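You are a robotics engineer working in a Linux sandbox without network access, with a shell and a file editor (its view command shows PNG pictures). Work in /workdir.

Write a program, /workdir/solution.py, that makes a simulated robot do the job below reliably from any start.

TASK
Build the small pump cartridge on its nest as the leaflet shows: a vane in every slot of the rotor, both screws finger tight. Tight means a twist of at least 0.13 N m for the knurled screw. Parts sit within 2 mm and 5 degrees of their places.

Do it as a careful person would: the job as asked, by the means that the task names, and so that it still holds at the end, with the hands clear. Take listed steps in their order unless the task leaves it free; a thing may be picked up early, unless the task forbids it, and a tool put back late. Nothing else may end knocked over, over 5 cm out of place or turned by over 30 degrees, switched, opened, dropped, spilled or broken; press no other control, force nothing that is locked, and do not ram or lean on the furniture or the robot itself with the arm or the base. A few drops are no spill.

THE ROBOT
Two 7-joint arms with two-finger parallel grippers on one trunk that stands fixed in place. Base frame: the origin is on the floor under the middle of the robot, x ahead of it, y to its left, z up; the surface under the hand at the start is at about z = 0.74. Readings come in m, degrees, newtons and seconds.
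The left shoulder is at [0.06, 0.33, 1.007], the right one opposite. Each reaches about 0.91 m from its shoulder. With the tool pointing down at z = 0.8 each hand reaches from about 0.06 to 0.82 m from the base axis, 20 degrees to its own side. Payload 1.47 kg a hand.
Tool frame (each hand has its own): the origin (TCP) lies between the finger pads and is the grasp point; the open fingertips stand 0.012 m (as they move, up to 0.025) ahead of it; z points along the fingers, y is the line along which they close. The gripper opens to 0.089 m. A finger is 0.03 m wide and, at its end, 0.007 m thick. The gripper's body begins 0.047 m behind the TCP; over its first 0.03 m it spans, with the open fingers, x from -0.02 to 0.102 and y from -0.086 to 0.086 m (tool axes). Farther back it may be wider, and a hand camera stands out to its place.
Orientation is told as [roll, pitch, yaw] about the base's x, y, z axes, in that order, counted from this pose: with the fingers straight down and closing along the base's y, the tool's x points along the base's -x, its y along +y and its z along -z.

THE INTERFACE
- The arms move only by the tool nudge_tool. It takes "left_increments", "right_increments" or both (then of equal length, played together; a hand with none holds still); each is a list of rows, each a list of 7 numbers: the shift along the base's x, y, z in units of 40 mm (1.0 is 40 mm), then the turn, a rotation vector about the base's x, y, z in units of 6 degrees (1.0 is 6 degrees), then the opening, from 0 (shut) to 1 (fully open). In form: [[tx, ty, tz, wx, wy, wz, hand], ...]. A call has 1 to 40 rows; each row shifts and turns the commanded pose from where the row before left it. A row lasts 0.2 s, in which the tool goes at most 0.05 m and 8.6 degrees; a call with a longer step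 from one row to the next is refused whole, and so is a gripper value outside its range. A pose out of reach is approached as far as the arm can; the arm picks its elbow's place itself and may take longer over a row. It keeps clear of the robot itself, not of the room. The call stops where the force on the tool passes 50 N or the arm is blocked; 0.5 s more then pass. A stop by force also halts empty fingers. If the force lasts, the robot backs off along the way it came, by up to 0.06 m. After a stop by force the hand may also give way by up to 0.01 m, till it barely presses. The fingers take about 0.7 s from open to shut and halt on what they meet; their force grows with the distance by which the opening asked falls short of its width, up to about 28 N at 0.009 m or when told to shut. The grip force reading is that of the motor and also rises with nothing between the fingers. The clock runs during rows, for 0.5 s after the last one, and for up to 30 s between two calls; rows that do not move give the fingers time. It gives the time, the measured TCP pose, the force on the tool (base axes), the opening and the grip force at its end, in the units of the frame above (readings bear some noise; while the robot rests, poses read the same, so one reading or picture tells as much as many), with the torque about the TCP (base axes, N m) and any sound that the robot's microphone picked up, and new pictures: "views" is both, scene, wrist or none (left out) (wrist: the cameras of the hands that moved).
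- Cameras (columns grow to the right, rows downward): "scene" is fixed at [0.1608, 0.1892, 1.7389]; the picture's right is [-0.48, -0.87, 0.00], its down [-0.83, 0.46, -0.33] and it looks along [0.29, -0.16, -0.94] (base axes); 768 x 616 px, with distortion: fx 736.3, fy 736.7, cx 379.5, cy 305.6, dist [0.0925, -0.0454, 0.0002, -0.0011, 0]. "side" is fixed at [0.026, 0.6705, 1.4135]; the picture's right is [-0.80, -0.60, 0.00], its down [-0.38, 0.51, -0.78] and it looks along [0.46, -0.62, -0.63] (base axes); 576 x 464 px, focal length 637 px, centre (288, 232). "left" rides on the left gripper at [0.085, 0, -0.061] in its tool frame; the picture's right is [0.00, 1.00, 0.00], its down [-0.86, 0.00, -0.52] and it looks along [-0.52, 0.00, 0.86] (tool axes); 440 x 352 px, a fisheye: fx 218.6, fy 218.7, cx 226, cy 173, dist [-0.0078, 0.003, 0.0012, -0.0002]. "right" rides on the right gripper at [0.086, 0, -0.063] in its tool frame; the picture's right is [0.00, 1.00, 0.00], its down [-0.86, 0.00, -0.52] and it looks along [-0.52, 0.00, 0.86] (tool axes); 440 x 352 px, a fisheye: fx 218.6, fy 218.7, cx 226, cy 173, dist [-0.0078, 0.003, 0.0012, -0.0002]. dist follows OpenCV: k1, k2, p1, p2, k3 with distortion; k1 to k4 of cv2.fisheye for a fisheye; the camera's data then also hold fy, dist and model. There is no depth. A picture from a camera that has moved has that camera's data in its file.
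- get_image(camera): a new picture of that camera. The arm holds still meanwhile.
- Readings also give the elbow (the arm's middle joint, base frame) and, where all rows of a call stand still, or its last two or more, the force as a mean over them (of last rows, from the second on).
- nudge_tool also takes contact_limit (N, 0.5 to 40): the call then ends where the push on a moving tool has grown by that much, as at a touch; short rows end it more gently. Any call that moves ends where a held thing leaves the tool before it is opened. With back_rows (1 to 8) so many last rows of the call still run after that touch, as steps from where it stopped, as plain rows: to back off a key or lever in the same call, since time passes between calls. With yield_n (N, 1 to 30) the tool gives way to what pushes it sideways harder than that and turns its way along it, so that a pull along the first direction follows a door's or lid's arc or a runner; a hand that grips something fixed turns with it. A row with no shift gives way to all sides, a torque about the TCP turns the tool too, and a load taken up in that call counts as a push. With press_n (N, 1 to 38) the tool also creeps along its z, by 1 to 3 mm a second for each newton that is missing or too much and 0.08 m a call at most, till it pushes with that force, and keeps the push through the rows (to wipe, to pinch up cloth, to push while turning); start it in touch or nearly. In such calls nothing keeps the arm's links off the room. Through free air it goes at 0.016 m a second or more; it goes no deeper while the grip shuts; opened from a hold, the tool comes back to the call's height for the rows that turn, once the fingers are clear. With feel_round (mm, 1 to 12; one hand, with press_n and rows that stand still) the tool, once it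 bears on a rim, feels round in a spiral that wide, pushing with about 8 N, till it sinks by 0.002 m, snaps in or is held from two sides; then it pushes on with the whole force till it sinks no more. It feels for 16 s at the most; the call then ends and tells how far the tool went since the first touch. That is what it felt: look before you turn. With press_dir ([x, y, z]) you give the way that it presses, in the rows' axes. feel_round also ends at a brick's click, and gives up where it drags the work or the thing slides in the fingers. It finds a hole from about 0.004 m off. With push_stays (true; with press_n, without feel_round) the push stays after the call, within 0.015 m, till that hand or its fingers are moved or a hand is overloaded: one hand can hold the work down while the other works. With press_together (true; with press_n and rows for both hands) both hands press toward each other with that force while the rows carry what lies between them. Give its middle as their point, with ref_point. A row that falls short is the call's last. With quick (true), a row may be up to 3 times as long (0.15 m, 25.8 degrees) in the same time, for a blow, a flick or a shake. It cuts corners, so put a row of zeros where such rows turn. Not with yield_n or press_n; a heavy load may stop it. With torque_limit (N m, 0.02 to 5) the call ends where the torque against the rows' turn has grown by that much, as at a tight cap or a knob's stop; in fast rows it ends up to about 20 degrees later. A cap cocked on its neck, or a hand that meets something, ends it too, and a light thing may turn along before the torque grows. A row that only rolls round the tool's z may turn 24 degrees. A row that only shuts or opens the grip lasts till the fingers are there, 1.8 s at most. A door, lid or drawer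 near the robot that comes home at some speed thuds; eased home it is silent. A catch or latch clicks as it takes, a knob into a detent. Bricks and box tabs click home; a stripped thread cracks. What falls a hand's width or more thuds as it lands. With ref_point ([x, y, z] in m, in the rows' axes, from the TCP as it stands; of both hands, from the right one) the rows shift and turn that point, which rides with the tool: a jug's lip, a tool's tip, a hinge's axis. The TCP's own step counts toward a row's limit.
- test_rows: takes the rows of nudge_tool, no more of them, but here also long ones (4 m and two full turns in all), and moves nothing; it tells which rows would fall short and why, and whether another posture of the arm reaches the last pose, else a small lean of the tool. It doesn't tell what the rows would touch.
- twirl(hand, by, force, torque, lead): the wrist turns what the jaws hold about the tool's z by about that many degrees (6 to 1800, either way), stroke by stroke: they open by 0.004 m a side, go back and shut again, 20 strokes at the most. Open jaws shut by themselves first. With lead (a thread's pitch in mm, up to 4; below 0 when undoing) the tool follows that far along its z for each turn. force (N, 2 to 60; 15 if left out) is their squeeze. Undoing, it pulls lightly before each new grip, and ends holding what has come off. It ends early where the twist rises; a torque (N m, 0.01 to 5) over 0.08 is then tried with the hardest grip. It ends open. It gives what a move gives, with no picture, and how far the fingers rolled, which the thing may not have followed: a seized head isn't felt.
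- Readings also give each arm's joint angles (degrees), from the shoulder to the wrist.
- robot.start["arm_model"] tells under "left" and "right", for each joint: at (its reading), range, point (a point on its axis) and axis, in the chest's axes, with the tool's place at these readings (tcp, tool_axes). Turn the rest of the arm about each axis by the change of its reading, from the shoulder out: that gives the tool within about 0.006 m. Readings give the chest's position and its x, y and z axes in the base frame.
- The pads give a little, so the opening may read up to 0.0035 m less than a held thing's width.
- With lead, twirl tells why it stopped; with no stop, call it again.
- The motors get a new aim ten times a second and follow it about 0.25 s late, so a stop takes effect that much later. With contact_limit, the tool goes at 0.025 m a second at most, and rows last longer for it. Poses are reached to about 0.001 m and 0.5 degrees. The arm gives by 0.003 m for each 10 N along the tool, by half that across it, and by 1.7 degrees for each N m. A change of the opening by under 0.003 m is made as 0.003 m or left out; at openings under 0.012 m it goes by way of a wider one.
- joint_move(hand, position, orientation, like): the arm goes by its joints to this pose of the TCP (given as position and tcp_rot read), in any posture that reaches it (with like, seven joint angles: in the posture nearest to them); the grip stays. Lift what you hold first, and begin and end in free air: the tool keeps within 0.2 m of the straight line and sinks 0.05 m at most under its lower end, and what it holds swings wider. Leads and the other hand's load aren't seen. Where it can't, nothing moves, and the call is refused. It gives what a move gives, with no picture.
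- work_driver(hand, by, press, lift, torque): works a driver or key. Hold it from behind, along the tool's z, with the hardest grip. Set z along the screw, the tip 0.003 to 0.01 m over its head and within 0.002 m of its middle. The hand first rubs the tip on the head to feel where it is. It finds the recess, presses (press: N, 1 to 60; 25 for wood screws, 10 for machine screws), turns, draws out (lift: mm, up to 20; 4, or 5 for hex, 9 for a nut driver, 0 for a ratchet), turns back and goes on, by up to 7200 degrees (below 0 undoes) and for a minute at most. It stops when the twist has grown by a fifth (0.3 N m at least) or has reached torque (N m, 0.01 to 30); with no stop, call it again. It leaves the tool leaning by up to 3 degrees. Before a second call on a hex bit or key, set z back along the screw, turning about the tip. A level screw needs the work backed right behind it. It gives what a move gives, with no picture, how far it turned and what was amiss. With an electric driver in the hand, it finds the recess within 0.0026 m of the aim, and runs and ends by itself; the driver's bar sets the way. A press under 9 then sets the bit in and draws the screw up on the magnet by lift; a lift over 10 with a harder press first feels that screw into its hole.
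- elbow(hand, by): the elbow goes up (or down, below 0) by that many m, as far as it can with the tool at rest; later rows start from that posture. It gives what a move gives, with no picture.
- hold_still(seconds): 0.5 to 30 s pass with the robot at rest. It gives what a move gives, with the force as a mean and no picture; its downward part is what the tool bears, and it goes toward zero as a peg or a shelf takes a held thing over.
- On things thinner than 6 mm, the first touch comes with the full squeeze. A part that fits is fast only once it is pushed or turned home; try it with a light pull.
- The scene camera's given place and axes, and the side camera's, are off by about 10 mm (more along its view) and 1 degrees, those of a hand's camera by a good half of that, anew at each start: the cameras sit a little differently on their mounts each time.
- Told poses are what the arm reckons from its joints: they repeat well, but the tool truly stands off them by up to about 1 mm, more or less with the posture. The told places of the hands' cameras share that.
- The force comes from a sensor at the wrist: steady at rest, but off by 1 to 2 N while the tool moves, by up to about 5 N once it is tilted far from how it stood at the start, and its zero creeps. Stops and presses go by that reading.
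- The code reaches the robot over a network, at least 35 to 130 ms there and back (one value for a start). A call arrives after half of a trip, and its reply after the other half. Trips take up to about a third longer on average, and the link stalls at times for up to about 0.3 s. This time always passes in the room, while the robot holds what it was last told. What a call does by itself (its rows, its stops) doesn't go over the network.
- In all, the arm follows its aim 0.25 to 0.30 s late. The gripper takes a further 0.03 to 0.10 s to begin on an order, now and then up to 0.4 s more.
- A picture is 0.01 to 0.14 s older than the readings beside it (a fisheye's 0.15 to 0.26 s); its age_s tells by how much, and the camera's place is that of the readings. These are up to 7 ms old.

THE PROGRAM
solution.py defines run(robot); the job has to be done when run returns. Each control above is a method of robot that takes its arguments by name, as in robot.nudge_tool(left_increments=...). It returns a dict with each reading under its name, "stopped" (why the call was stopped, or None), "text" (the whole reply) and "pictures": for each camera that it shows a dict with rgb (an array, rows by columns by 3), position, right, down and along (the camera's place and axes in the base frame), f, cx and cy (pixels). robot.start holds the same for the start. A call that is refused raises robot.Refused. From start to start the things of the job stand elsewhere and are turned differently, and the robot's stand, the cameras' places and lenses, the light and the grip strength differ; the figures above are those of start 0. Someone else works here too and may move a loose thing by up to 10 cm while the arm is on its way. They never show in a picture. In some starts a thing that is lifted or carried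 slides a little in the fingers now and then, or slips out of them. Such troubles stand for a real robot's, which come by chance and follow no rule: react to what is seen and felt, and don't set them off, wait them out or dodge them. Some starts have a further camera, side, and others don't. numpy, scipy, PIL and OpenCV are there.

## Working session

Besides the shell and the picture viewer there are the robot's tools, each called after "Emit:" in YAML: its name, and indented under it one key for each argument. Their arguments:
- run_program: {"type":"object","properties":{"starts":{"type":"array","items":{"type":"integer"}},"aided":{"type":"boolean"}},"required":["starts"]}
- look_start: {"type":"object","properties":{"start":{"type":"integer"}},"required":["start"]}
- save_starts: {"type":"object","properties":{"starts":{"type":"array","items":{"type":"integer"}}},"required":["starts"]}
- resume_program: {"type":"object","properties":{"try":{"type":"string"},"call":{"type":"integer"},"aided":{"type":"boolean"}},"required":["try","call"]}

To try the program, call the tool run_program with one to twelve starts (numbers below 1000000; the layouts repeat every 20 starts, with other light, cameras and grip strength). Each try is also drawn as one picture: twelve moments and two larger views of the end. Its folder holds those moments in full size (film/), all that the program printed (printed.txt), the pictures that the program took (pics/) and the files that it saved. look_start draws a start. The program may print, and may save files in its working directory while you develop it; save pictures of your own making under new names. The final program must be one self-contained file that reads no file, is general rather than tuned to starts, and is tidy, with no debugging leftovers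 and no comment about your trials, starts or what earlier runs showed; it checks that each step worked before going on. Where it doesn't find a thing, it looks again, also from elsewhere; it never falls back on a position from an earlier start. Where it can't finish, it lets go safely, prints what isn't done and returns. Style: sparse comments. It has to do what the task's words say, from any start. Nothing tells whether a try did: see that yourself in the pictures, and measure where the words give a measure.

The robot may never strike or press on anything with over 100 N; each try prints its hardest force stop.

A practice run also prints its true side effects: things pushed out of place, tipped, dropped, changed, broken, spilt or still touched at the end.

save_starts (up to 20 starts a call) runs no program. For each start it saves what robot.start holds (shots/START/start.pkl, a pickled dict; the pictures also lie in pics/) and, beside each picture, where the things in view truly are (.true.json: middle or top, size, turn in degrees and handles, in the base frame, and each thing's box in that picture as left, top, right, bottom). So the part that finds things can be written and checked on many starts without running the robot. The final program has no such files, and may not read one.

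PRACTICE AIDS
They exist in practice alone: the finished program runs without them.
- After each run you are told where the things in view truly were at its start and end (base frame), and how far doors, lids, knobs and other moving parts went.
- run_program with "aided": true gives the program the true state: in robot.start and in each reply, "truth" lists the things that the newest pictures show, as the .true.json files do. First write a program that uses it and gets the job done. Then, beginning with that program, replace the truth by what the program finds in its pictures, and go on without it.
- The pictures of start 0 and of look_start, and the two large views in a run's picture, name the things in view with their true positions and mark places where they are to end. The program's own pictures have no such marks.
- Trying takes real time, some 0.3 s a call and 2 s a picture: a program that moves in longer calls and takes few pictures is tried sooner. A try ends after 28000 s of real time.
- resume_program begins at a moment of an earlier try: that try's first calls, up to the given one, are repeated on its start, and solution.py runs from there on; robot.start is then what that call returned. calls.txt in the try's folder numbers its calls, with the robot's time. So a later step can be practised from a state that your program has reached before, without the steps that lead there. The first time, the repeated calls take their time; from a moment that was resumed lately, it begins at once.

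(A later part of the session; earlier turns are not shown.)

Emit:
run_program:
  starts: [0,7,14,15]
  aided: true

```text
start 0: the program ran to its end; ended at 1412 s after 760 calls; force stops 0; side effects: none; picture: runs/009_start0/film.png
truly, at the start (base frame, m): outlet plate middle [0.439, 0.147, 0.75], turned -46.0 degrees; small cam ring middle [0.578, 0.389, 0.752], turned 142.0 degrees; slotted rotor middle [0.582, -0.06, 0.752], turned 71.0 degrees; small vane middle [0.412, -0.025, 0.757], turned -28.0 degrees; small vane middle [0.396, -0.055, 0.757], turned -28.0 degrees; small vane middle [0.38, -0.085, 0.757], turned -28.0 degrees; small vane middle [0.364, -0.115, 0.757], turned -28.0 degrees; small vane middle [0.348, -0.145, 0.757], turned -28.0 degrees; small vane middle [0.447, -0.044, 0.757], turned -28.0 degrees; small vane middle [0.431, -0.074, 0.757], turned -28.0 degrees; small vane middle [0.415, -0.104, 0.757], turned -28.0 degrees; small vane middle [0.399, -0.134, 0.757], turned -28.0 degrees; small vane middle [0.383, -0.164, 0.757], turned -28.0 degrees; inlet cover middle [0.587, 0.235, 0.753], turned -130.0 degrees; short dowel middle [0.531, -0.146, 0.771], turned -76.0 degrees; short dowel middle [0.541, -0.185, 0.771], turned -76.0 degrees
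truly, at the end (base frame, m): outlet plate middle [0.5, 0.05, 0.77], turned -91.0 degrees; small cam ring middle [0.5, 0.05, 0.792], turned 90.0 degrees; slotted rotor middle [0.5, 0.05, 0.792], turned 69.0 degrees; small vane middle [0.478, 0.074, 0.806], turned -25.0 degrees; small vane middle [0.514, 0.058, 0.806], turned 82.0 degrees; small vane middle [0.53, 0.073, 0.806], turned -8.0 degrees; small vane middle [0.491, 0.059, 0.806], turned 11.0 degrees; small vane middle [0.474, 0.05, 0.806], turned -153.0 degrees; small vane middle [0.52, 0.042, 0.806], turned -60.0 degrees; small vane middle [0.5, 0.074, 0.806], turned 65.0 degrees; small vane middle [0.493, 0.034, 0.806], turned 56.0 degrees; small vane middle [0.502, -0.007, 0.75], turned 178.0 degrees; small vane middle [0.511, 0.085, 0.806], turned -100.0 degrees; inlet cover middle [0.5, 0.049, 0.821], turned -90.0 degrees; short dowel middle [0.465, 0.05, 0.798], turned -45.0 degrees; short dowel middle [0.536, 0.049, 0.798], turned -75.0 degrees

























































































































































































































































































































































































































































































































































































































































































































































































































































































































































































































































































































































































































































































































































































































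

























































































































































































































































































































































































































































































































































































































































































































































































































































































































































































































































































































































real 1791 cpu 37

start 7: the program ran to its end; ended at 770 s after 338 calls; force stops 0; side effects: none; picture: runs/009_start7/film.png
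truly, at the start (base frame, m): outlet plate middle [0.604, 0.1, 0.75], turned -120.0 degrees; small cam ring middle [0.445, 0.275, 0.752], turned -139.0 degrees; slotted rotor middle [0.407, -0.061, 0.752], turned 58.0 degrees; small vane middle [0.447, -0.151, 0.757], turned -15.0 degrees; small vane middle [0.438, -0.184, 0.757], turned -15.0 degrees; small vane middle [0.429, -0.217, 0.757], turned -15.0 degrees; small vane middle [0.42, -0.25, 0.757], turned -15.0 degrees; small vane middle [0.412, -0.283, 0.757], turned -15.0 degrees; small vane middle [0.485, -0.162, 0.757], turned -15.0 degrees; small vane middle [0.477, -0.195, 0.757], turned -15.0 degrees; small vane middle [0.468, -0.227, 0.757], turned -15.0 degrees; small vane middle [0.459, -0.26, 0.757], turned -15.0 degrees; small vane middle [0.45, -0.293, 0.757], turned -15.0 degrees; inlet cover middle [0.602, 0.35, 0.753], turned -61.0 degrees; short dowel middle [0.573, -0.206, 0.771], turned -100.0 degrees; short dowel middle [0.566, -0.245, 0.771], turned -100.0 degrees
truly, at the end (base frame, m): outlet plate middle [0.55, -0.001, 0.77], turned -90.0 degrees; small cam ring middle [0.55, 0.001, 0.792], turned -95.0 degrees; slotted rotor middle [0.55, 0.0, 0.792], turned 94.0 degrees; small vane middle [0.53, 0.005, 0.792], turned -14.0 degrees; small vane middle [0.571, 0.008, 0.792], turned 23.0 degrees; small vane middle [0.529, -0.008, 0.792], turned 21.0 degrees; small vane middle [0.572, -0.005, 0.792], turned -16.0 degrees; small vane middle [0.562, 0.018, 0.792], turned 59.0 degrees; small vane middle [0.485, -0.162, 0.757], turned -15.0 degrees; small vane middle [0.476, -0.195, 0.757], turned -15.0 degrees; small vane middle [0.468, -0.228, 0.757], turned -15.0 degrees; small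 vane middle [0.459, -0.261, 0.757], turned -15.0 degrees; small vane middle [0.45, -0.294, 0.757], turned -15.0 degrees; inlet cover middle [0.546, 0.003, 0.817], turned -90.0 degrees; short dowel middle [0.573, -0.206, 0.771], turned -100.0 degrees; short dowel middle [0.566, -0.245, 0.771], turned -100.0 degrees



































































































































































































































































































































































































































































































































































































































































































































































































































































































































































































































































































































































































































































































































































































































































































































































































































































































































































































































































































































































































































































































































































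
















































































































































































































































































































































































































real 805 cpu 39

start 14: the program ran to its end; ended at 1109 s after 535 calls; force stops 0; side effects: none; picture: runs/009_start14/film.png
truly, at the start (base frame, m): outlet plate middle [0.729, -0.009, 0.75], turned -14.0 degrees; small cam ring middle [0.653, 0.215, 0.752], turned -75.0 degrees; slotted rotor middle [0.537, -0.064, 0.752], turned 9.0 degrees; small vane middle [0.511, -0.234, 0.757], turned 12.0 degrees; small vane middle [0.519, -0.267, 0.757], turned 12.0 degrees; small vane middle [0.526, -0.3, 0.757], turned 12.0 degrees; small vane middle [0.533, -0.333, 0.757], turned 12.0 degrees; small vane middle [0.541, -0.367, 0.757], turned 12.0 degrees; small vane middle [0.55, -0.225, 0.757], turned 12.0 degrees; small vane middle [0.558, -0.258, 0.757], turned 12.0 degrees; small vane middle [0.565, -0.291, 0.757], turned 12.0 degrees; small vane middle [0.572, -0.325, 0.757], turned 12.0 degrees; small vane middle [0.58, -0.358, 0.757], turned 12.0 degrees; inlet cover middle [0.608, 0.091, 0.753], turned -55.0 degrees; short dowel middle [0.734, -0.183, 0.771], turned -120.0 degrees; short dowel middle [0.714, -0.218, 0.771], turned -120.0 degrees
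truly, at the end (base frame, m): outlet plate middle [0.65, -0.05, 0.77], turned -91.0 degrees; small cam ring middle [0.65, -0.05, 0.792], turned -92.0 degrees; slotted rotor middle [0.65, -0.05, 0.792], turned 16.0 degrees; small vane middle [0.638, -0.033, 0.792], turned -56.0 degrees; small vane middle [0.651, -0.029, 0.792], turned 89.0 degrees; small vane middle [0.663, -0.034, 0.792], turned 53.0 degrees; small vane middle [0.637, -0.068, 0.792], turned 53.0 degrees; small vane middle [0.65, -0.073, 0.792], turned 90.0 degrees; small vane middle [0.63, -0.043, 0.792], turned -20.0 degrees; small vane middle [0.624, -0.058, 0.809], turned 13.0 degrees; small vane middle [0.671, -0.058, 0.792], turned -19.0 degrees; small vane middle [0.672, -0.044, 0.792], turned 17.0 degrees; small vane middle [0.662, -0.068, 0.792], turned 125.0 degrees; inlet cover middle [0.652, -0.049, 0.824], turned -93.0 degrees; short dowel middle [0.686, -0.051, 0.799], turned -63.0 degrees; short dowel middle [0.615, -0.049, 0.798], turned -62.0 degrees


































































































































































































































































































































































































































































































































































































































































































































































































































































































































































































































































































































































































































































































































































































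
















































































































































































































































































































































































































































































































































































































































































































































































































































































































































































































































































































































































real 1204 cpu 34

start 15: the program ran to its end; ended at 1052 s after 552 calls; force stops 0; side effects: none; picture: runs/009_start15/film.png
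truly, at the start (base frame, m): outlet plate middle [0.501, 0.145, 0.75], turned 93.0 degrees; small cam ring middle [0.726, 0.446, 0.752], turned -166.0 degrees; slotted rotor middle [0.623, 0.267, 0.752], turned -54.0 degrees; small vane middle [0.536, 0.03, 0.757], turned -7.0 degrees; small vane middle [0.532, -0.003, 0.757], turned -7.0 degrees; small vane middle [0.528, -0.037, 0.757], turned -7.0 degrees; small vane middle [0.523, -0.071, 0.757], turned -7.0 degrees; small vane middle [0.519, -0.105, 0.757], turned -7.0 degrees; small vane middle [0.576, 0.025, 0.757], turned -7.0 degrees; small vane middle [0.572, -0.008, 0.757], turned -7.0 degrees; small vane middle [0.567, -0.042, 0.757], turned -7.0 degrees; small vane middle [0.563, -0.076, 0.757], turned -7.0 degrees; small vane middle [0.559, -0.11, 0.757], turned -7.0 degrees; inlet cover middle [0.739, 0.205, 0.753], turned -61.0 degrees; short dowel middle [0.756, -0.036, 0.771], turned -124.0 degrees; short dowel middle [0.733, -0.069, 0.771], turned -124.0 degrees
truly, at the end (base frame, m): outlet plate middle [0.65, 0.1, 0.77], turned 91.0 degrees; small cam ring middle [0.65, 0.1, 0.792], turned 91.0 degrees; slotted rotor middle [0.65, 0.099, 0.792], turned -53.0 degrees; small vane middle [0.641, 0.077, 0.806], turned 92.0 degrees; small vane middle [0.63, 0.093, 0.792], turned 18.0 degrees; small vane middle [0.629, 0.106, 0.792], turned -17.0 degrees; small vane middle [0.671, 0.093, 0.792], turned -18.0 degrees; small vane middle [0.67, 0.107, 0.792], turned 18.0 degrees; small vane middle [0.637, 0.117, 0.792], turned -53.0 degrees; small vane middle [0.638, 0.082, 0.792], turned 54.0 degrees; small vane middle [0.663, 0.118, 0.792], turned 55.0 degrees; small vane middle [0.663,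 0.082, 0.792], turned -54.0 degrees; small vane middle [0.65, 0.123, 0.792], turned 90.0 degrees; inlet cover middle [0.65, 0.1, 0.819], turned -90.0 degrees; short dowel middle [0.615, 0.099, 0.798], turned -149.0 degrees; short dowel middle [0.686, 0.1, 0.798], turned -151.0 degrees

































































































































































































































































































































































































































































































































































































































































































































































































































































































































































































































































































































































































































































































































































































































































































































































































































































































































































































































































































































































































































































































































































































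

















































































































































































































































































































































































real 1028 cpu 33
```

```bash
cd /workdir; ls; wc -l src/*.py dev/*.py; ls runs; cat dev/x3.py; cat dev/harness.py; cat dev/build.sh
```

```text
dev
pics
runs
shots
solution.py
src
start0
v
  176 src/a_shapes.py
  184 src/b_vision.py
  166 src/c_arm.py
  367 src/d_cell.py
   45 dev/base.py
   43 dev/cam.py
   33 dev/harness.py
   10 dev/lib.py
    9 dev/logs.py
   18 dev/m1.py
   28 dev/m2.py
   27 dev/m3.py
   28 dev/m3b.py
   15 dev/m4.py
   20 dev/m5.py
   85 dev/meas.py
   17 dev/mont.py
   16 dev/sheet.py
   17 dev/slides.py
   11 dev/t1.py
   13 dev/t2.py
    7 dev/t3.py
   35 dev/t4.py
   15 dev/t5.py
   13 dev/tri.py
   16 dev/x1.py
   23 dev/x2.py
   31 dev/x3.py
 1468 total
002_start0
003_start0
004_start0
004_start14
004_start15
004_start7
005_start0
005_start7
006_start0
007_start0
008_start0
008_start7
009_start0
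009_start14
009_start15
009_start7

def run(robot):
    c = Cell(robot)
    for a in c.arms: c.park(a)
    c.survey()
    if c.pin_tray.pose[1, 0] > 0: c.pin_tray.put(c.pin_tray.pose @ flat(yaw=180))
    c.use(c.arms[1])
    c.use(c.arms[0])
    for p in [c.plate, *c.dowels, c.ring, c.rotor, *c.vanes, c.cover, *c.screws]:
        for attempt in range(3 if p in c.large else 1):
            before = p.pose
            try:
                c.fit_part(p); break
            except Trouble as e:
                print('TROUBLE', p.name, e); a = c.active
                a.read(robot.hold_still(seconds=2)); a.look()
                print([t for t in a.reply['truth'] if t['tilt'] > 3])
                p.put(flat(*a.pose[:2, 3], TABLE) if p in c.large else flat(0, 0, 0))
                a.go(shifted(a.aim, UP * 30))
                if p in c.large: c.inspect(p)
        if p.name == 'screw' and p.parent is c.nest:
            a = max(c.arms, key=lambda a: min(a.slack(shifted(p.pose, UP * 80)), 30) + (a is c.active)); c.use(a)
            g = flat(*p.pose[:2, 3], p.pose[2, 3] + 59 + 24.8, a.heading(p.pose) + a.sign * 180)
            c.travel(a, shifted(g, UP * 30), opening=30); a.look()
            a.go(g, speed=3, contact_limit=4)
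            for k in range(3):
                a.read(robot.twirl(hand=a.side, by=1080, force=15, torque=0.2, lead=1.0)); print(a.pose[:3, 3], a.width, a.reply['stopped'], a.reply['text'].split('chest axes')[1][50:]); a.aim = a.pose
                a.look()
            a.opening = a.width
            a.go(shifted(a.aim, UP * 40)); a.look()
    print('\n' * 3000)


# ==== dev harness
import pickle as _pk, traceback as _tb, time as _tm
class _Log:
    def __init__(s, r):
        s._r = r; s.start = r.start; s.Refused = r.Refused; s.log = [('start', {}, s._pack(r.start))]; s.last = r.start
    def _pack(s, rep):
        out = dict(rep)
        out['pictures'] = {c: {**p, 'rgb': cv2.imencode('.png', np.asarray(p['rgb']))[1].tobytes()} for c, p in (rep.get('pictures') or {}).items()}
        return out
    def __getattr__(s, name):
        f = getattr(s._r, name)
        def call(**kw):
            rep = f(**kw)
            s.last = rep
            s.log.append((name, kw, s._pack(rep)))
            if rep.get('stopped') and 'as was asked' not in rep['stopped']: print('   STOP', rep['stopped'])
            return rep
        return call
def told_truth(r, pose):
    ts = [t for t in (r.last.get('truth') or []) if np.hypot(*(1000 * np.array(t['centre'][:2]) - pose[:2, 3])) < 8]
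    return [(t['name'].split()[-1], t['centre'], t['yaw'], t['tilt'], t['foot_top_z']) for t in ts]
_run = run
_print = print
def run(robot):
    global print
    r = _Log(robot); t0 = _tm.time(); np.set_printoptions(suppress=True, linewidth=200, precision=2)
    def print(*a): _print(f'{len(r.log)-1:4d}', *a)
    try: _run(r)
    except Exception: _print(_tb.format_exc())
    finally:
        _print('.\n' * 0, end=''); _pk.dump(r.log, open('log.pkl', 'wb')); _print('real', round(_tm.time() - t0), 'cpu', round(_tm.process_time()))
#!/bin/bash
# usage: build.sh [test file]   (dev build with logging)
cd /workdir; cat src/[a-z]_*.py $1 dev/harness.py > solution.py; python3 -c "import ast;ast.parse(open('/workdir/solution.py').read())"
```

```bash
cd /workdir; cat src/a_shapes.py src/b_vision.py
```

```text
"""Builds the small pump cartridge on its nest. Lengths are in mm, angles in degrees."""
import itertools
import math

import cv2
import numpy as np
from scipy.optimize import least_squares
from scipy.spatial.transform import Rotation

TABLE = 740.0
UP = np.array([0.0, 0.0, 1.0])


# ---------------------------------------------------------------- frames

def turn(vector):
    return Rotation.from_rotvec(np.asarray(vector, float), degrees=True).as_matrix()


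def frame(position=(0, 0, 0), rotation=np.eye(3)):
    pose = np.eye(4)
    pose[:3, :3], pose[:3, 3] = rotation, position
    return pose


def flat(x=0.0, y=0.0, z=0.0, yaw=0.0):
    return frame((x, y, z), turn((0, 0, yaw)))


def twist(six):
    return frame(six[:3], turn(six[3:6]))


def untwist(pose):
    return np.r_[pose[:3, 3], Rotation.from_matrix(pose[:3, :3]).as_rotvec(degrees=True)]


def inverse(pose):
    return frame(-pose[:3, :3].T @ pose[:3, 3], pose[:3, :3].T)


def apply(pose, points):
    return np.asarray(points, float) @ pose[:3, :3].T + pose[:3, 3]


def shifted(pose, by):
    return frame(pose[:3, 3] + by, pose[:3, :3])


def bearing(vector):
    return math.degrees(math.atan2(vector[1], vector[0]))


def yaw_of(pose):
    return bearing(pose[:3, 0])


def lean_of(pose):
    return math.degrees(math.acos(np.clip(pose[2, 2], -1, 1)))


def polar(radius, angle):
    return np.array([radius * math.cos(math.radians(angle)), radius * math.sin(math.radians(angle)), 0.0])


def wrap(angle, period=360.0):
    return (angle + period / 2) % period - period / 2


def apart(a, b):
    return float(np.hypot(*(a[:2, 3] - b[:2, 3])))


# ---------------------------------------------------------------- the parts, as edges (point, tangent)

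def arc(radius, z, count, centre=(0, 0), span=(0, 360), minor=None):
    a = np.radians(span[0] + (span[1] - span[0]) * (np.arange(count) + 0.5) / count)
    minor = minor or radius
    along = np.stack([-radius * np.sin(a), minor * np.cos(a), 0 * a], 1)
    points = np.stack([centre[0] + radius * np.cos(a), centre[1] + minor * np.sin(a), z + 0 * a], 1)
    return np.hstack([points, along / np.linalg.norm(along, axis=1, keepdims=True)])


def line(a, b, count):
    a, b = np.array(a, float), np.array(b, float)
    steps = (np.arange(count)[:, None] + 0.5) / count
    return np.hstack([a + steps * (b - a), np.tile((b - a) / np.linalg.norm(b - a), (count, 1))])


def moved(pose, edges):
    return np.hstack([apply(pose, edges[:, :3]), edges[:, 3:] @ pose[:3, :3].T])


def around(count, *edges):
    return np.vstack([moved(flat(yaw=360 * k / count), np.vstack(edges)) for k in range(count)])


def rectangle(a, b, z, counts, corner):
    return around(2, line((a - corner, b, z), (corner - a, b, z), counts[0]),
                  line((a, corner - b, z), (a, b - corner, z), counts[1]))


class Shape:
    """Top edges; skirts (the feet of walls, which face to their right); upright cylinders (x, y, radius, foot, top)
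    whose flanks show; and such cylinders that hide what is behind them."""

    def __init__(self, edges, period, skirts=(), flanks=(), solids=()):
        self.edges, self.period = np.vstack(edges), period
        self.skirts = np.vstack([np.zeros((0, 6)), *skirts])
        self.flanks, self.solids = list(flanks), list(solids)
        self.radius = np.hypot(*self.edges[:, :2].T).max()

    def seen_from(self, eye):
        ray = eye - self.skirts[:, :3]
        facing = (np.cross(self.skirts[:, 3:], UP) * ray).sum(1) / np.linalg.norm(ray, axis=1)
        edges = [self.edges, self.skirts[facing > 0.15]]
        for x, y, radius, foot, top in self.flanks:
            distance = max(np.hypot(eye[0] - x, eye[1] - y), radius + 1e-3)
            for sign in (-1, 1):
                at = polar(radius, bearing(eye - (x, y, 0)) + sign * math.degrees(math.acos(radius / distance)))
                edges.append(line(at + (x, y, foot), at + (x, y, top), max(2, int((top - foot) / 2))))
        edges = np.vstack(edges)
        return edges[~hidden(edges[:, :3], eye, self.solids)]


def hidden(points, eye, solids):
    result = np.zeros(len(points), bool)
    ray = eye - points
    rise = np.where(np.abs(ray[:, 2]) < 1e-6, 1e-6, ray[:, 2])
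    for x, y, radius, foot, top in solids:
        ends = np.sort([(foot - points[:, 2]) / rise, (top - 0.3 - points[:, 2]) / rise], axis=0)
        offset = points[:, :2] - (x, y)
        nearest = -(offset * ray[:, :2]).sum(1) / np.maximum((ray[:, :2] ** 2).sum(1), 1e-9)
        at = np.clip(nearest, np.maximum(ends[0], 0), ends[1])
        result |= (ends[1] > 0) & (np.hypot(*(offset + at[:, None] * ray[:, :2]).T) < radius - 0.2)
    return result


RIM, HOLE_CIRCLE = 41.5, 35.3
DOWEL_ANGLES, SCREW_ANGLES = (90, 270), (45, 225)


def holes(z, radius):
    return around(2, *[arc(radius, z, 12, polar(HOLE_CIRCLE, a)) for a in (45, 90)])


def notched_rim(z):
    return around(2, arc(RIM, z, 36, span=(21, 159)), line((29.5, 13.4, z), (38, 13.4, z), 4),
                  line((28.1, -11, z), (28.1, 11, z), 8), line((38, -13.4, z), (29.5, -13.4, z), 4))


NEST = Shape([rectangle(69.7, 49.8, 8.1, (28, 20), 7), arc(43.7, 27.5, 70), arc(5.2, 63.4, 12),
              around(2, arc(23.2, 27.5, 10, span=(-42, 42)), line((11, 18.3, 27.5), (-11, 18.3, 27.5), 8))],
             180, flanks=[(0, 0, 43.7, 10, 26)], solids=[(0, 0, 43.7, 8, 27.5), (0, 0, 7.5, 27.5, 61)])
NEST_FOOT = Shape([rectangle(69.7, 49.8, 8.1, (40, 28), 7)], 180, flanks=NEST.flanks, solids=[(0, 0, 43.7, 8, 75)])
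PLATE = Shape([notched_rim(21.1), holes(21.1, 3.4), arc(8.6, 21.1, 20)], 180)
RING = Shape([arc(RIM, 24, 80), moved(flat(yaw=135), arc(30.8, 24, 56, minor=27.7)), holes(24, 3.3)],
             180, [arc(RIM, 0.3, 70)], flanks=[(0, 0, RIM, 2, 22)])
ROTOR = Shape([arc(8.05, 24, 20),
               around(10, arc(26.4, 24, 4, span=(8, 28)), line((17, 2.35, 24), (25.5, 2.35, 24), 4),
                      line((25.5, -2.35, 24), (17, -2.35, 24), 4), line((15.25, -1, 24), (15.25, 1, 24), 2))], 36)
COVER = Shape([notched_rim(12.1), holes(12.1, 3.4), arc(8.07, 26.1, 20), arc(18.9, 26.1, 32)],
              180, solids=[(0, 0, 19.0, 12, 26.1)])

VANE = Shape([rectangle(5.2, 1.7, 23.8, (8, 3), 0.5)], 180)
VANE_HELD = Shape([line((x, y, 1), (x, y, 23), 14) for x in (-5.5,) for y in (-2, 2)]
                  + [line((-5.5, -1.5, z), (-5.5, 1.5, z), 4) for z in (0.3, 23.8)], 180)
DOWEL = Shape([arc(2.4, 53, 12)], 1, flanks=[(0, 0, 3, 20, 52)])
SCREW = Shape([arc(9.0, 70.7, 24)], 1, flanks=[(0, 0, 9.2, 54, 69), (0, 0, 5.75, 39, 52), (0, 0, 2.9, 19, 37)],
              solids=[(0, 0, 9.0, 53, 70), (0, 0, 5.6, 38, 53)])

VANE_POCKETS = [flat(x, y, 5) for x in (-20, 20) for y in (-68, -34, 0, 34, 68)]
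DOWEL_POCKETS = [flat(x, 0, 5) for x in (-60, -20)]
SCREW_POCKETS = [flat(x, 0, 5) for x in (20, 60)]
VANE_TRAY = Shape([rectangle(38.1, 88, 12.8, (20, 34), 4)], 180, [rectangle(38.1, 88, 0, (20, 34), 4)])
PIN_TRAY = Shape([rectangle(78, 24.9, 22.6, (32, 16), 4)], 180, [rectangle(78, 24.9, 0, (32, 16), 4)])


# ---------------------------------------------------------------- pictures

class View:
    def __init__(self, picture, pose=None):
        u, _, vt = np.linalg.svd(np.column_stack([picture[k] for k in ("right", "down", "along")]))
        self.told = frame(1000 * np.asarray(picture["position"], float), u @ vt)
        self.pose = self.told if pose is None else pose
        self.focal = np.array([picture["f"], picture.get("fy", picture["f"])], float)
        self.centre = np.array([picture["cx"], picture["cy"]], float)
        self.lens = np.r_[np.asarray(picture.get("dist", []), float), np.zeros(5)]
        self.fisheye = picture.get("model") == "fisheye"
        rgb = np.asarray(picture["rgb"], np.float32)
        self.rgb = rgb * (160 / max(np.percentile(rgb, 70), 20)).astype(np.float32)
        self.usable = np.zeros(rgb.shape[:2], np.uint8)
        self.usable[4:-4, 4:-4] = 1
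        if self.fisheye:
            rows, columns = np.indices(rgb.shape[:2])
            self.usable[np.hypot(columns - self.centre[0], rows - self.centre[1]) > self.focal[0]] = 0

    def pixels(self, local):
        k = self.lens
        if self.fisheye:
            r = np.hypot(local[..., 0], local[..., 1]) + 1e-9
            t = np.arctan2(r, local[..., 2])
            t2 = t * t
            scale = t * (1 + t2 * (k[0] + t2 * (k[1] + t2 * (k[2] + t2 * k[3])))) / r
            return local[..., :2] * scale[..., None] * self.focal + self.centre
        x, y = (np.clip(local[..., i] / np.maximum(local[..., 2], 1), -1, 1) for i in (0, 1))
        r2 = x * x + y * y
        scale = 1 + r2 * (k[0] + r2 * (k[1] + r2 * k[4]))
        return self.centre + self.focal * np.stack([x * scale + 2 * k[2] * x * y + k[3] * (r2 + 2 * x * x),
                                                    y * scale + k[2] * (r2 + 2 * y * y) + 2 * k[3] * x * y], -1)

    def project(self, points):
        return self.pixels(apply(inverse(self.pose), points))

    def shows(self, pixels):
        limit = np.array(self.usable.shape[::-1]) - 1
        index = np.clip(np.round(pixels), 0, limit).astype(int)
        return self.usable[index[..., 1], index[..., 0]] > 0

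    def sample(self, pixels, method=cv2.INTER_LINEAR):
        pixels = pixels.astype(np.float32)
        return cv2.remap(self.rgb, pixels[..., 0], pixels[..., 1], method, borderMode=cv2.BORDER_REPLICATE)

    def mask(self, points, margin=2):
        hull = cv2.convexHull(np.round(self.project(points)).astype(np.int32))
        cv2.fillConvexPoly(self.usable, hull, 0)
        cv2.polylines(self.usable, [hull], True, 0, 2 * margin + 1)

    def plan(self, centre, z, half, step):
        """The picture laid on a level plane: columns run along x, rows along y."""
        x, y = np.meshgrid(*[centre[i] + step * np.arange(-half[i], half[i] + 1) for i in (0, 1)])
        pixels = self.project(np.stack([x, y, z + 0 * x], -1))
        return self.sample(pixels), self.shows(pixels)


def edge_field(picture, valid, soft=4.0):
    """Edge directions as doubled angles, so that it does not matter which side is the brighter."""
    picture = cv2.GaussianBlur(picture, (0, 0), 0.8)
    gx, gy = (cv2.Sobel(picture, cv2.CV_32F, *order) / 8 for order in ((1, 0), (0, 1)))
    field = np.dstack([(gx * gx - gy * gy).mean(2), 2 * (gx * gy).mean(2)])
    return field * (valid / (np.linalg.norm(field, axis=2) + soft * soft))[..., None].astype(np.float32)


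def stamp(edges, half, step):
    kernel = np.zeros((2 * half + 1, 2 * half + 1, 2), np.float32)
    angle = 2 * np.arctan2(edges[:, 4], edges[:, 3])
    value = -np.stack([np.cos(angle), np.sin(angle)], 1)
    at = edges[:, :2] / step + half
    low = np.floor(at).astype(int)
    for corner in itertools.product((0, 1), repeat=2):
        share = np.abs(1 - np.array(corner) - (at - low)).prod(1, keepdims=True)
        np.add.at(kernel, (low[:, 1] + corner[1], low[:, 0] + corner[0]), value * share)
    return kernel


def peaks(best, best_yaw, centre, step, z, gap, count):
    found = []
    for _ in range(count):
        row, column = np.unravel_index(best.argmax(), best.shape)
        x, y = np.array(centre[:2]) + step * (np.array([column, row]) - np.array(best.shape[::-1]) // 2)
        found.append((float(best[row, column]), flat(x, y, z, best_yaw[row, column])))
        cv2.circle(best, (int(column), int(row)), int(gap / step), -1.0, -1)
    return found


def search(view, shape, centre, reach, step, z=TABLE, yaws=None, count=1):
    """The best level poses of a shape within reach of a centre, each with its score."""
    half = int(shape.radius / step) + 2
    window = np.ceil(np.broadcast_to(reach, 2) / step).astype(int)
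    if yaws is None:
        yaws = np.linspace(0, shape.period, int(math.radians(shape.period) * shape.radius / step / 2) + 1, False)
    layers = [(edge_field(*view.plan(centre, z + height, window + half, step)),
               shape.edges[np.abs(shape.edges[:, 2] - height) < 1e-6])
              for height in np.unique(shape.edges[:, 2].round(6))]
    scores = np.array([sum(cv2.matchTemplate(field, stamp(moved(flat(yaw=yaw), edges), half, step), cv2.TM_CCORR)
                           for field, edges in layers) for yaw in yaws]) / len(shape.edges)
    return peaks(scores.max(0), np.asarray(yaws)[scores.argmax(0)], centre, step, z, 0.6 * shape.radius, count)


def search_blue(view, sides, height, centre, reach, step=2.5, count=2):
    """The best poses of a blue block that stands free on the bench."""
    margin = 10.0
    half = int((np.hypot(*sides) + 1.5 * margin) / step) + 1
    window = np.ceil(np.broadcast_to(reach, 2) / step).astype(int)
    picture, valid = view.plan(centre, TABLE + 0.7 * height, window + half, step)
    blueness = (picture[..., 2] - picture[..., 0]) / (picture[..., 2] + picture[..., 0] + 20)
    blue = (np.clip((blueness - np.median(blueness[valid]) - 0.08) / 0.1, 0, 1) * valid).astype(np.float32)
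    x, y = step * (np.indices((2 * half + 1,) * 2)[::-1] - half)
    yaws, scores = np.arange(0, 180, 3.0), []
    for yaw in yaws:
        c, s = polar(1, yaw)[:2]
        outside = np.maximum(np.abs(c * x + s * y) - sides[0], np.abs(c * y - s * x) - sides[1])
        inner, border = outside < 0, (outside > 2) & (outside < margin)
        kernel = inner / inner.sum() - border / border.sum()
        scores.append(cv2.matchTemplate(blue, kernel.astype(np.float32), cv2.TM_CCORR))
    scores = np.array(scores)
    return peaks(scores.max(0), yaws[scores.argmax(0)], centre, step, TABLE, 60, count)


def trace(view, edges, radius):
    """For edges in the camera's frame: the nearest edge in the picture, its normal and a weight."""
    at = view.pixels(edges[:, :3])
    along = view.pixels(edges[:, :3] + 0.05 * edges[:, 3:]) - at
    along /= np.linalg.norm(along, axis=1, keepdims=True) + 1e-12
    normal = np.stack([along[:, 1], -along[:, 0]], 1)
    steps = np.arange(-radius - 1, radius + 1.01, 0.25)
    across = at[:, None] + steps[None, :, None] * normal[:, None]
    profile = sum(view.sample(across + k * along[:, None], cv2.INTER_CUBIC) for k in (-0.8, 0, 0.8)) / 3
    slope = np.sqrt(((profile[:, 4:] - profile[:, :-4]) ** 2).mean(2))
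    steps = steps[2:-2]
    crest = np.zeros(slope.shape, bool)
    crest[:, 1:-1] = (slope[:, 1:-1] >= slope[:, 2:]) & (slope[:, 1:-1] >= slope[:, :-2])
    merit = crest * np.sqrt(slope) * np.exp(-0.5 * (steps / (0.9 * radius)) ** 2)
    rows, best = np.arange(len(at)), np.clip(merit.argmax(1), 1, len(steps) - 2)
    before, peak, after = (slope[rows, best + k] for k in (-1, 0, 1))
    offset = steps[best] + 0.25 * np.clip(0.5 * (before - after) / (before - 2 * peak + after - 1e-9), -1, 1)
    weight = crest[rows, best] * np.clip((peak - 3) / 12, 0, 1)
    return at + offset[:, None] * normal, normal, weight


def refine(sights, spread, radii, start=None):
    """Fits parameters (zero expected, within spread) so that shapes meet the edges in pictures.

    A sight is (view, shape, function from the parameters to the shape's pose in the camera's frame).
    Returns the parameters and the share of the visible edges that were met."""
    spread = np.asarray(spread, float)
    x = np.zeros(len(spread)) if start is None else np.array(start, float)
    share = 0.0
    for radius in radii:
        jacobians, misses, weights = [], [], []
        for view, shape, locate in sights:
            pose = locate(x)
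            edges = shape.seen_from(inverse(pose)[:3, 3])
            edges = edges[view.shows(view.pixels(apply(pose, edges[:, :3])))]
            if len(edges) < 3:
                continue
            target, normal, weight = trace(view, moved(pose, edges), radius)
            miss = [((view.pixels(apply(p, edges[:, :3])) - target) * normal).sum(1)
                    for p in [pose] + [locate(x + 1e-3 * unit) for unit in np.eye(len(x))]]
            jacobians.append((np.array(miss[1:]) - miss[0]).T / 1e-3)
            misses.append(miss[0])
            weights.append(weight)
        if not misses:
            return x, 0.0
        jacobian, miss, weight = np.vstack(jacobians), np.concatenate(misses), np.concatenate(weights)
        change = np.zeros(len(x))
        for _ in range(6):
            trust = weight / (1 + ((miss + jacobian @ change) / (0.3 * radius)) ** 2)
            change = -np.linalg.solve(jacobian.T @ (jacobian * trust[:, None]) + np.diag(spread ** -2.0),
                                      jacobian.T @ (trust * miss) + x / spread ** 2)
        x = x + change
        share = float(np.mean((np.abs(miss + jacobian @ change) < 0.7) & (weight > 0.15)))
    return x, share


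def fit(view, shape, guess, spread, radii=(4, 3, 2, 1.5, 1.5)):
    """The pose of one shape near a guess; spread is (x, y, z, roll, pitch, yaw) in the shape's frame."""
    local = inverse(view.pose) @ guess
    x, share = refine([(view, shape, lambda x: local @ twist(x))], spread, radii)
    return guess @ twist(x), share
```

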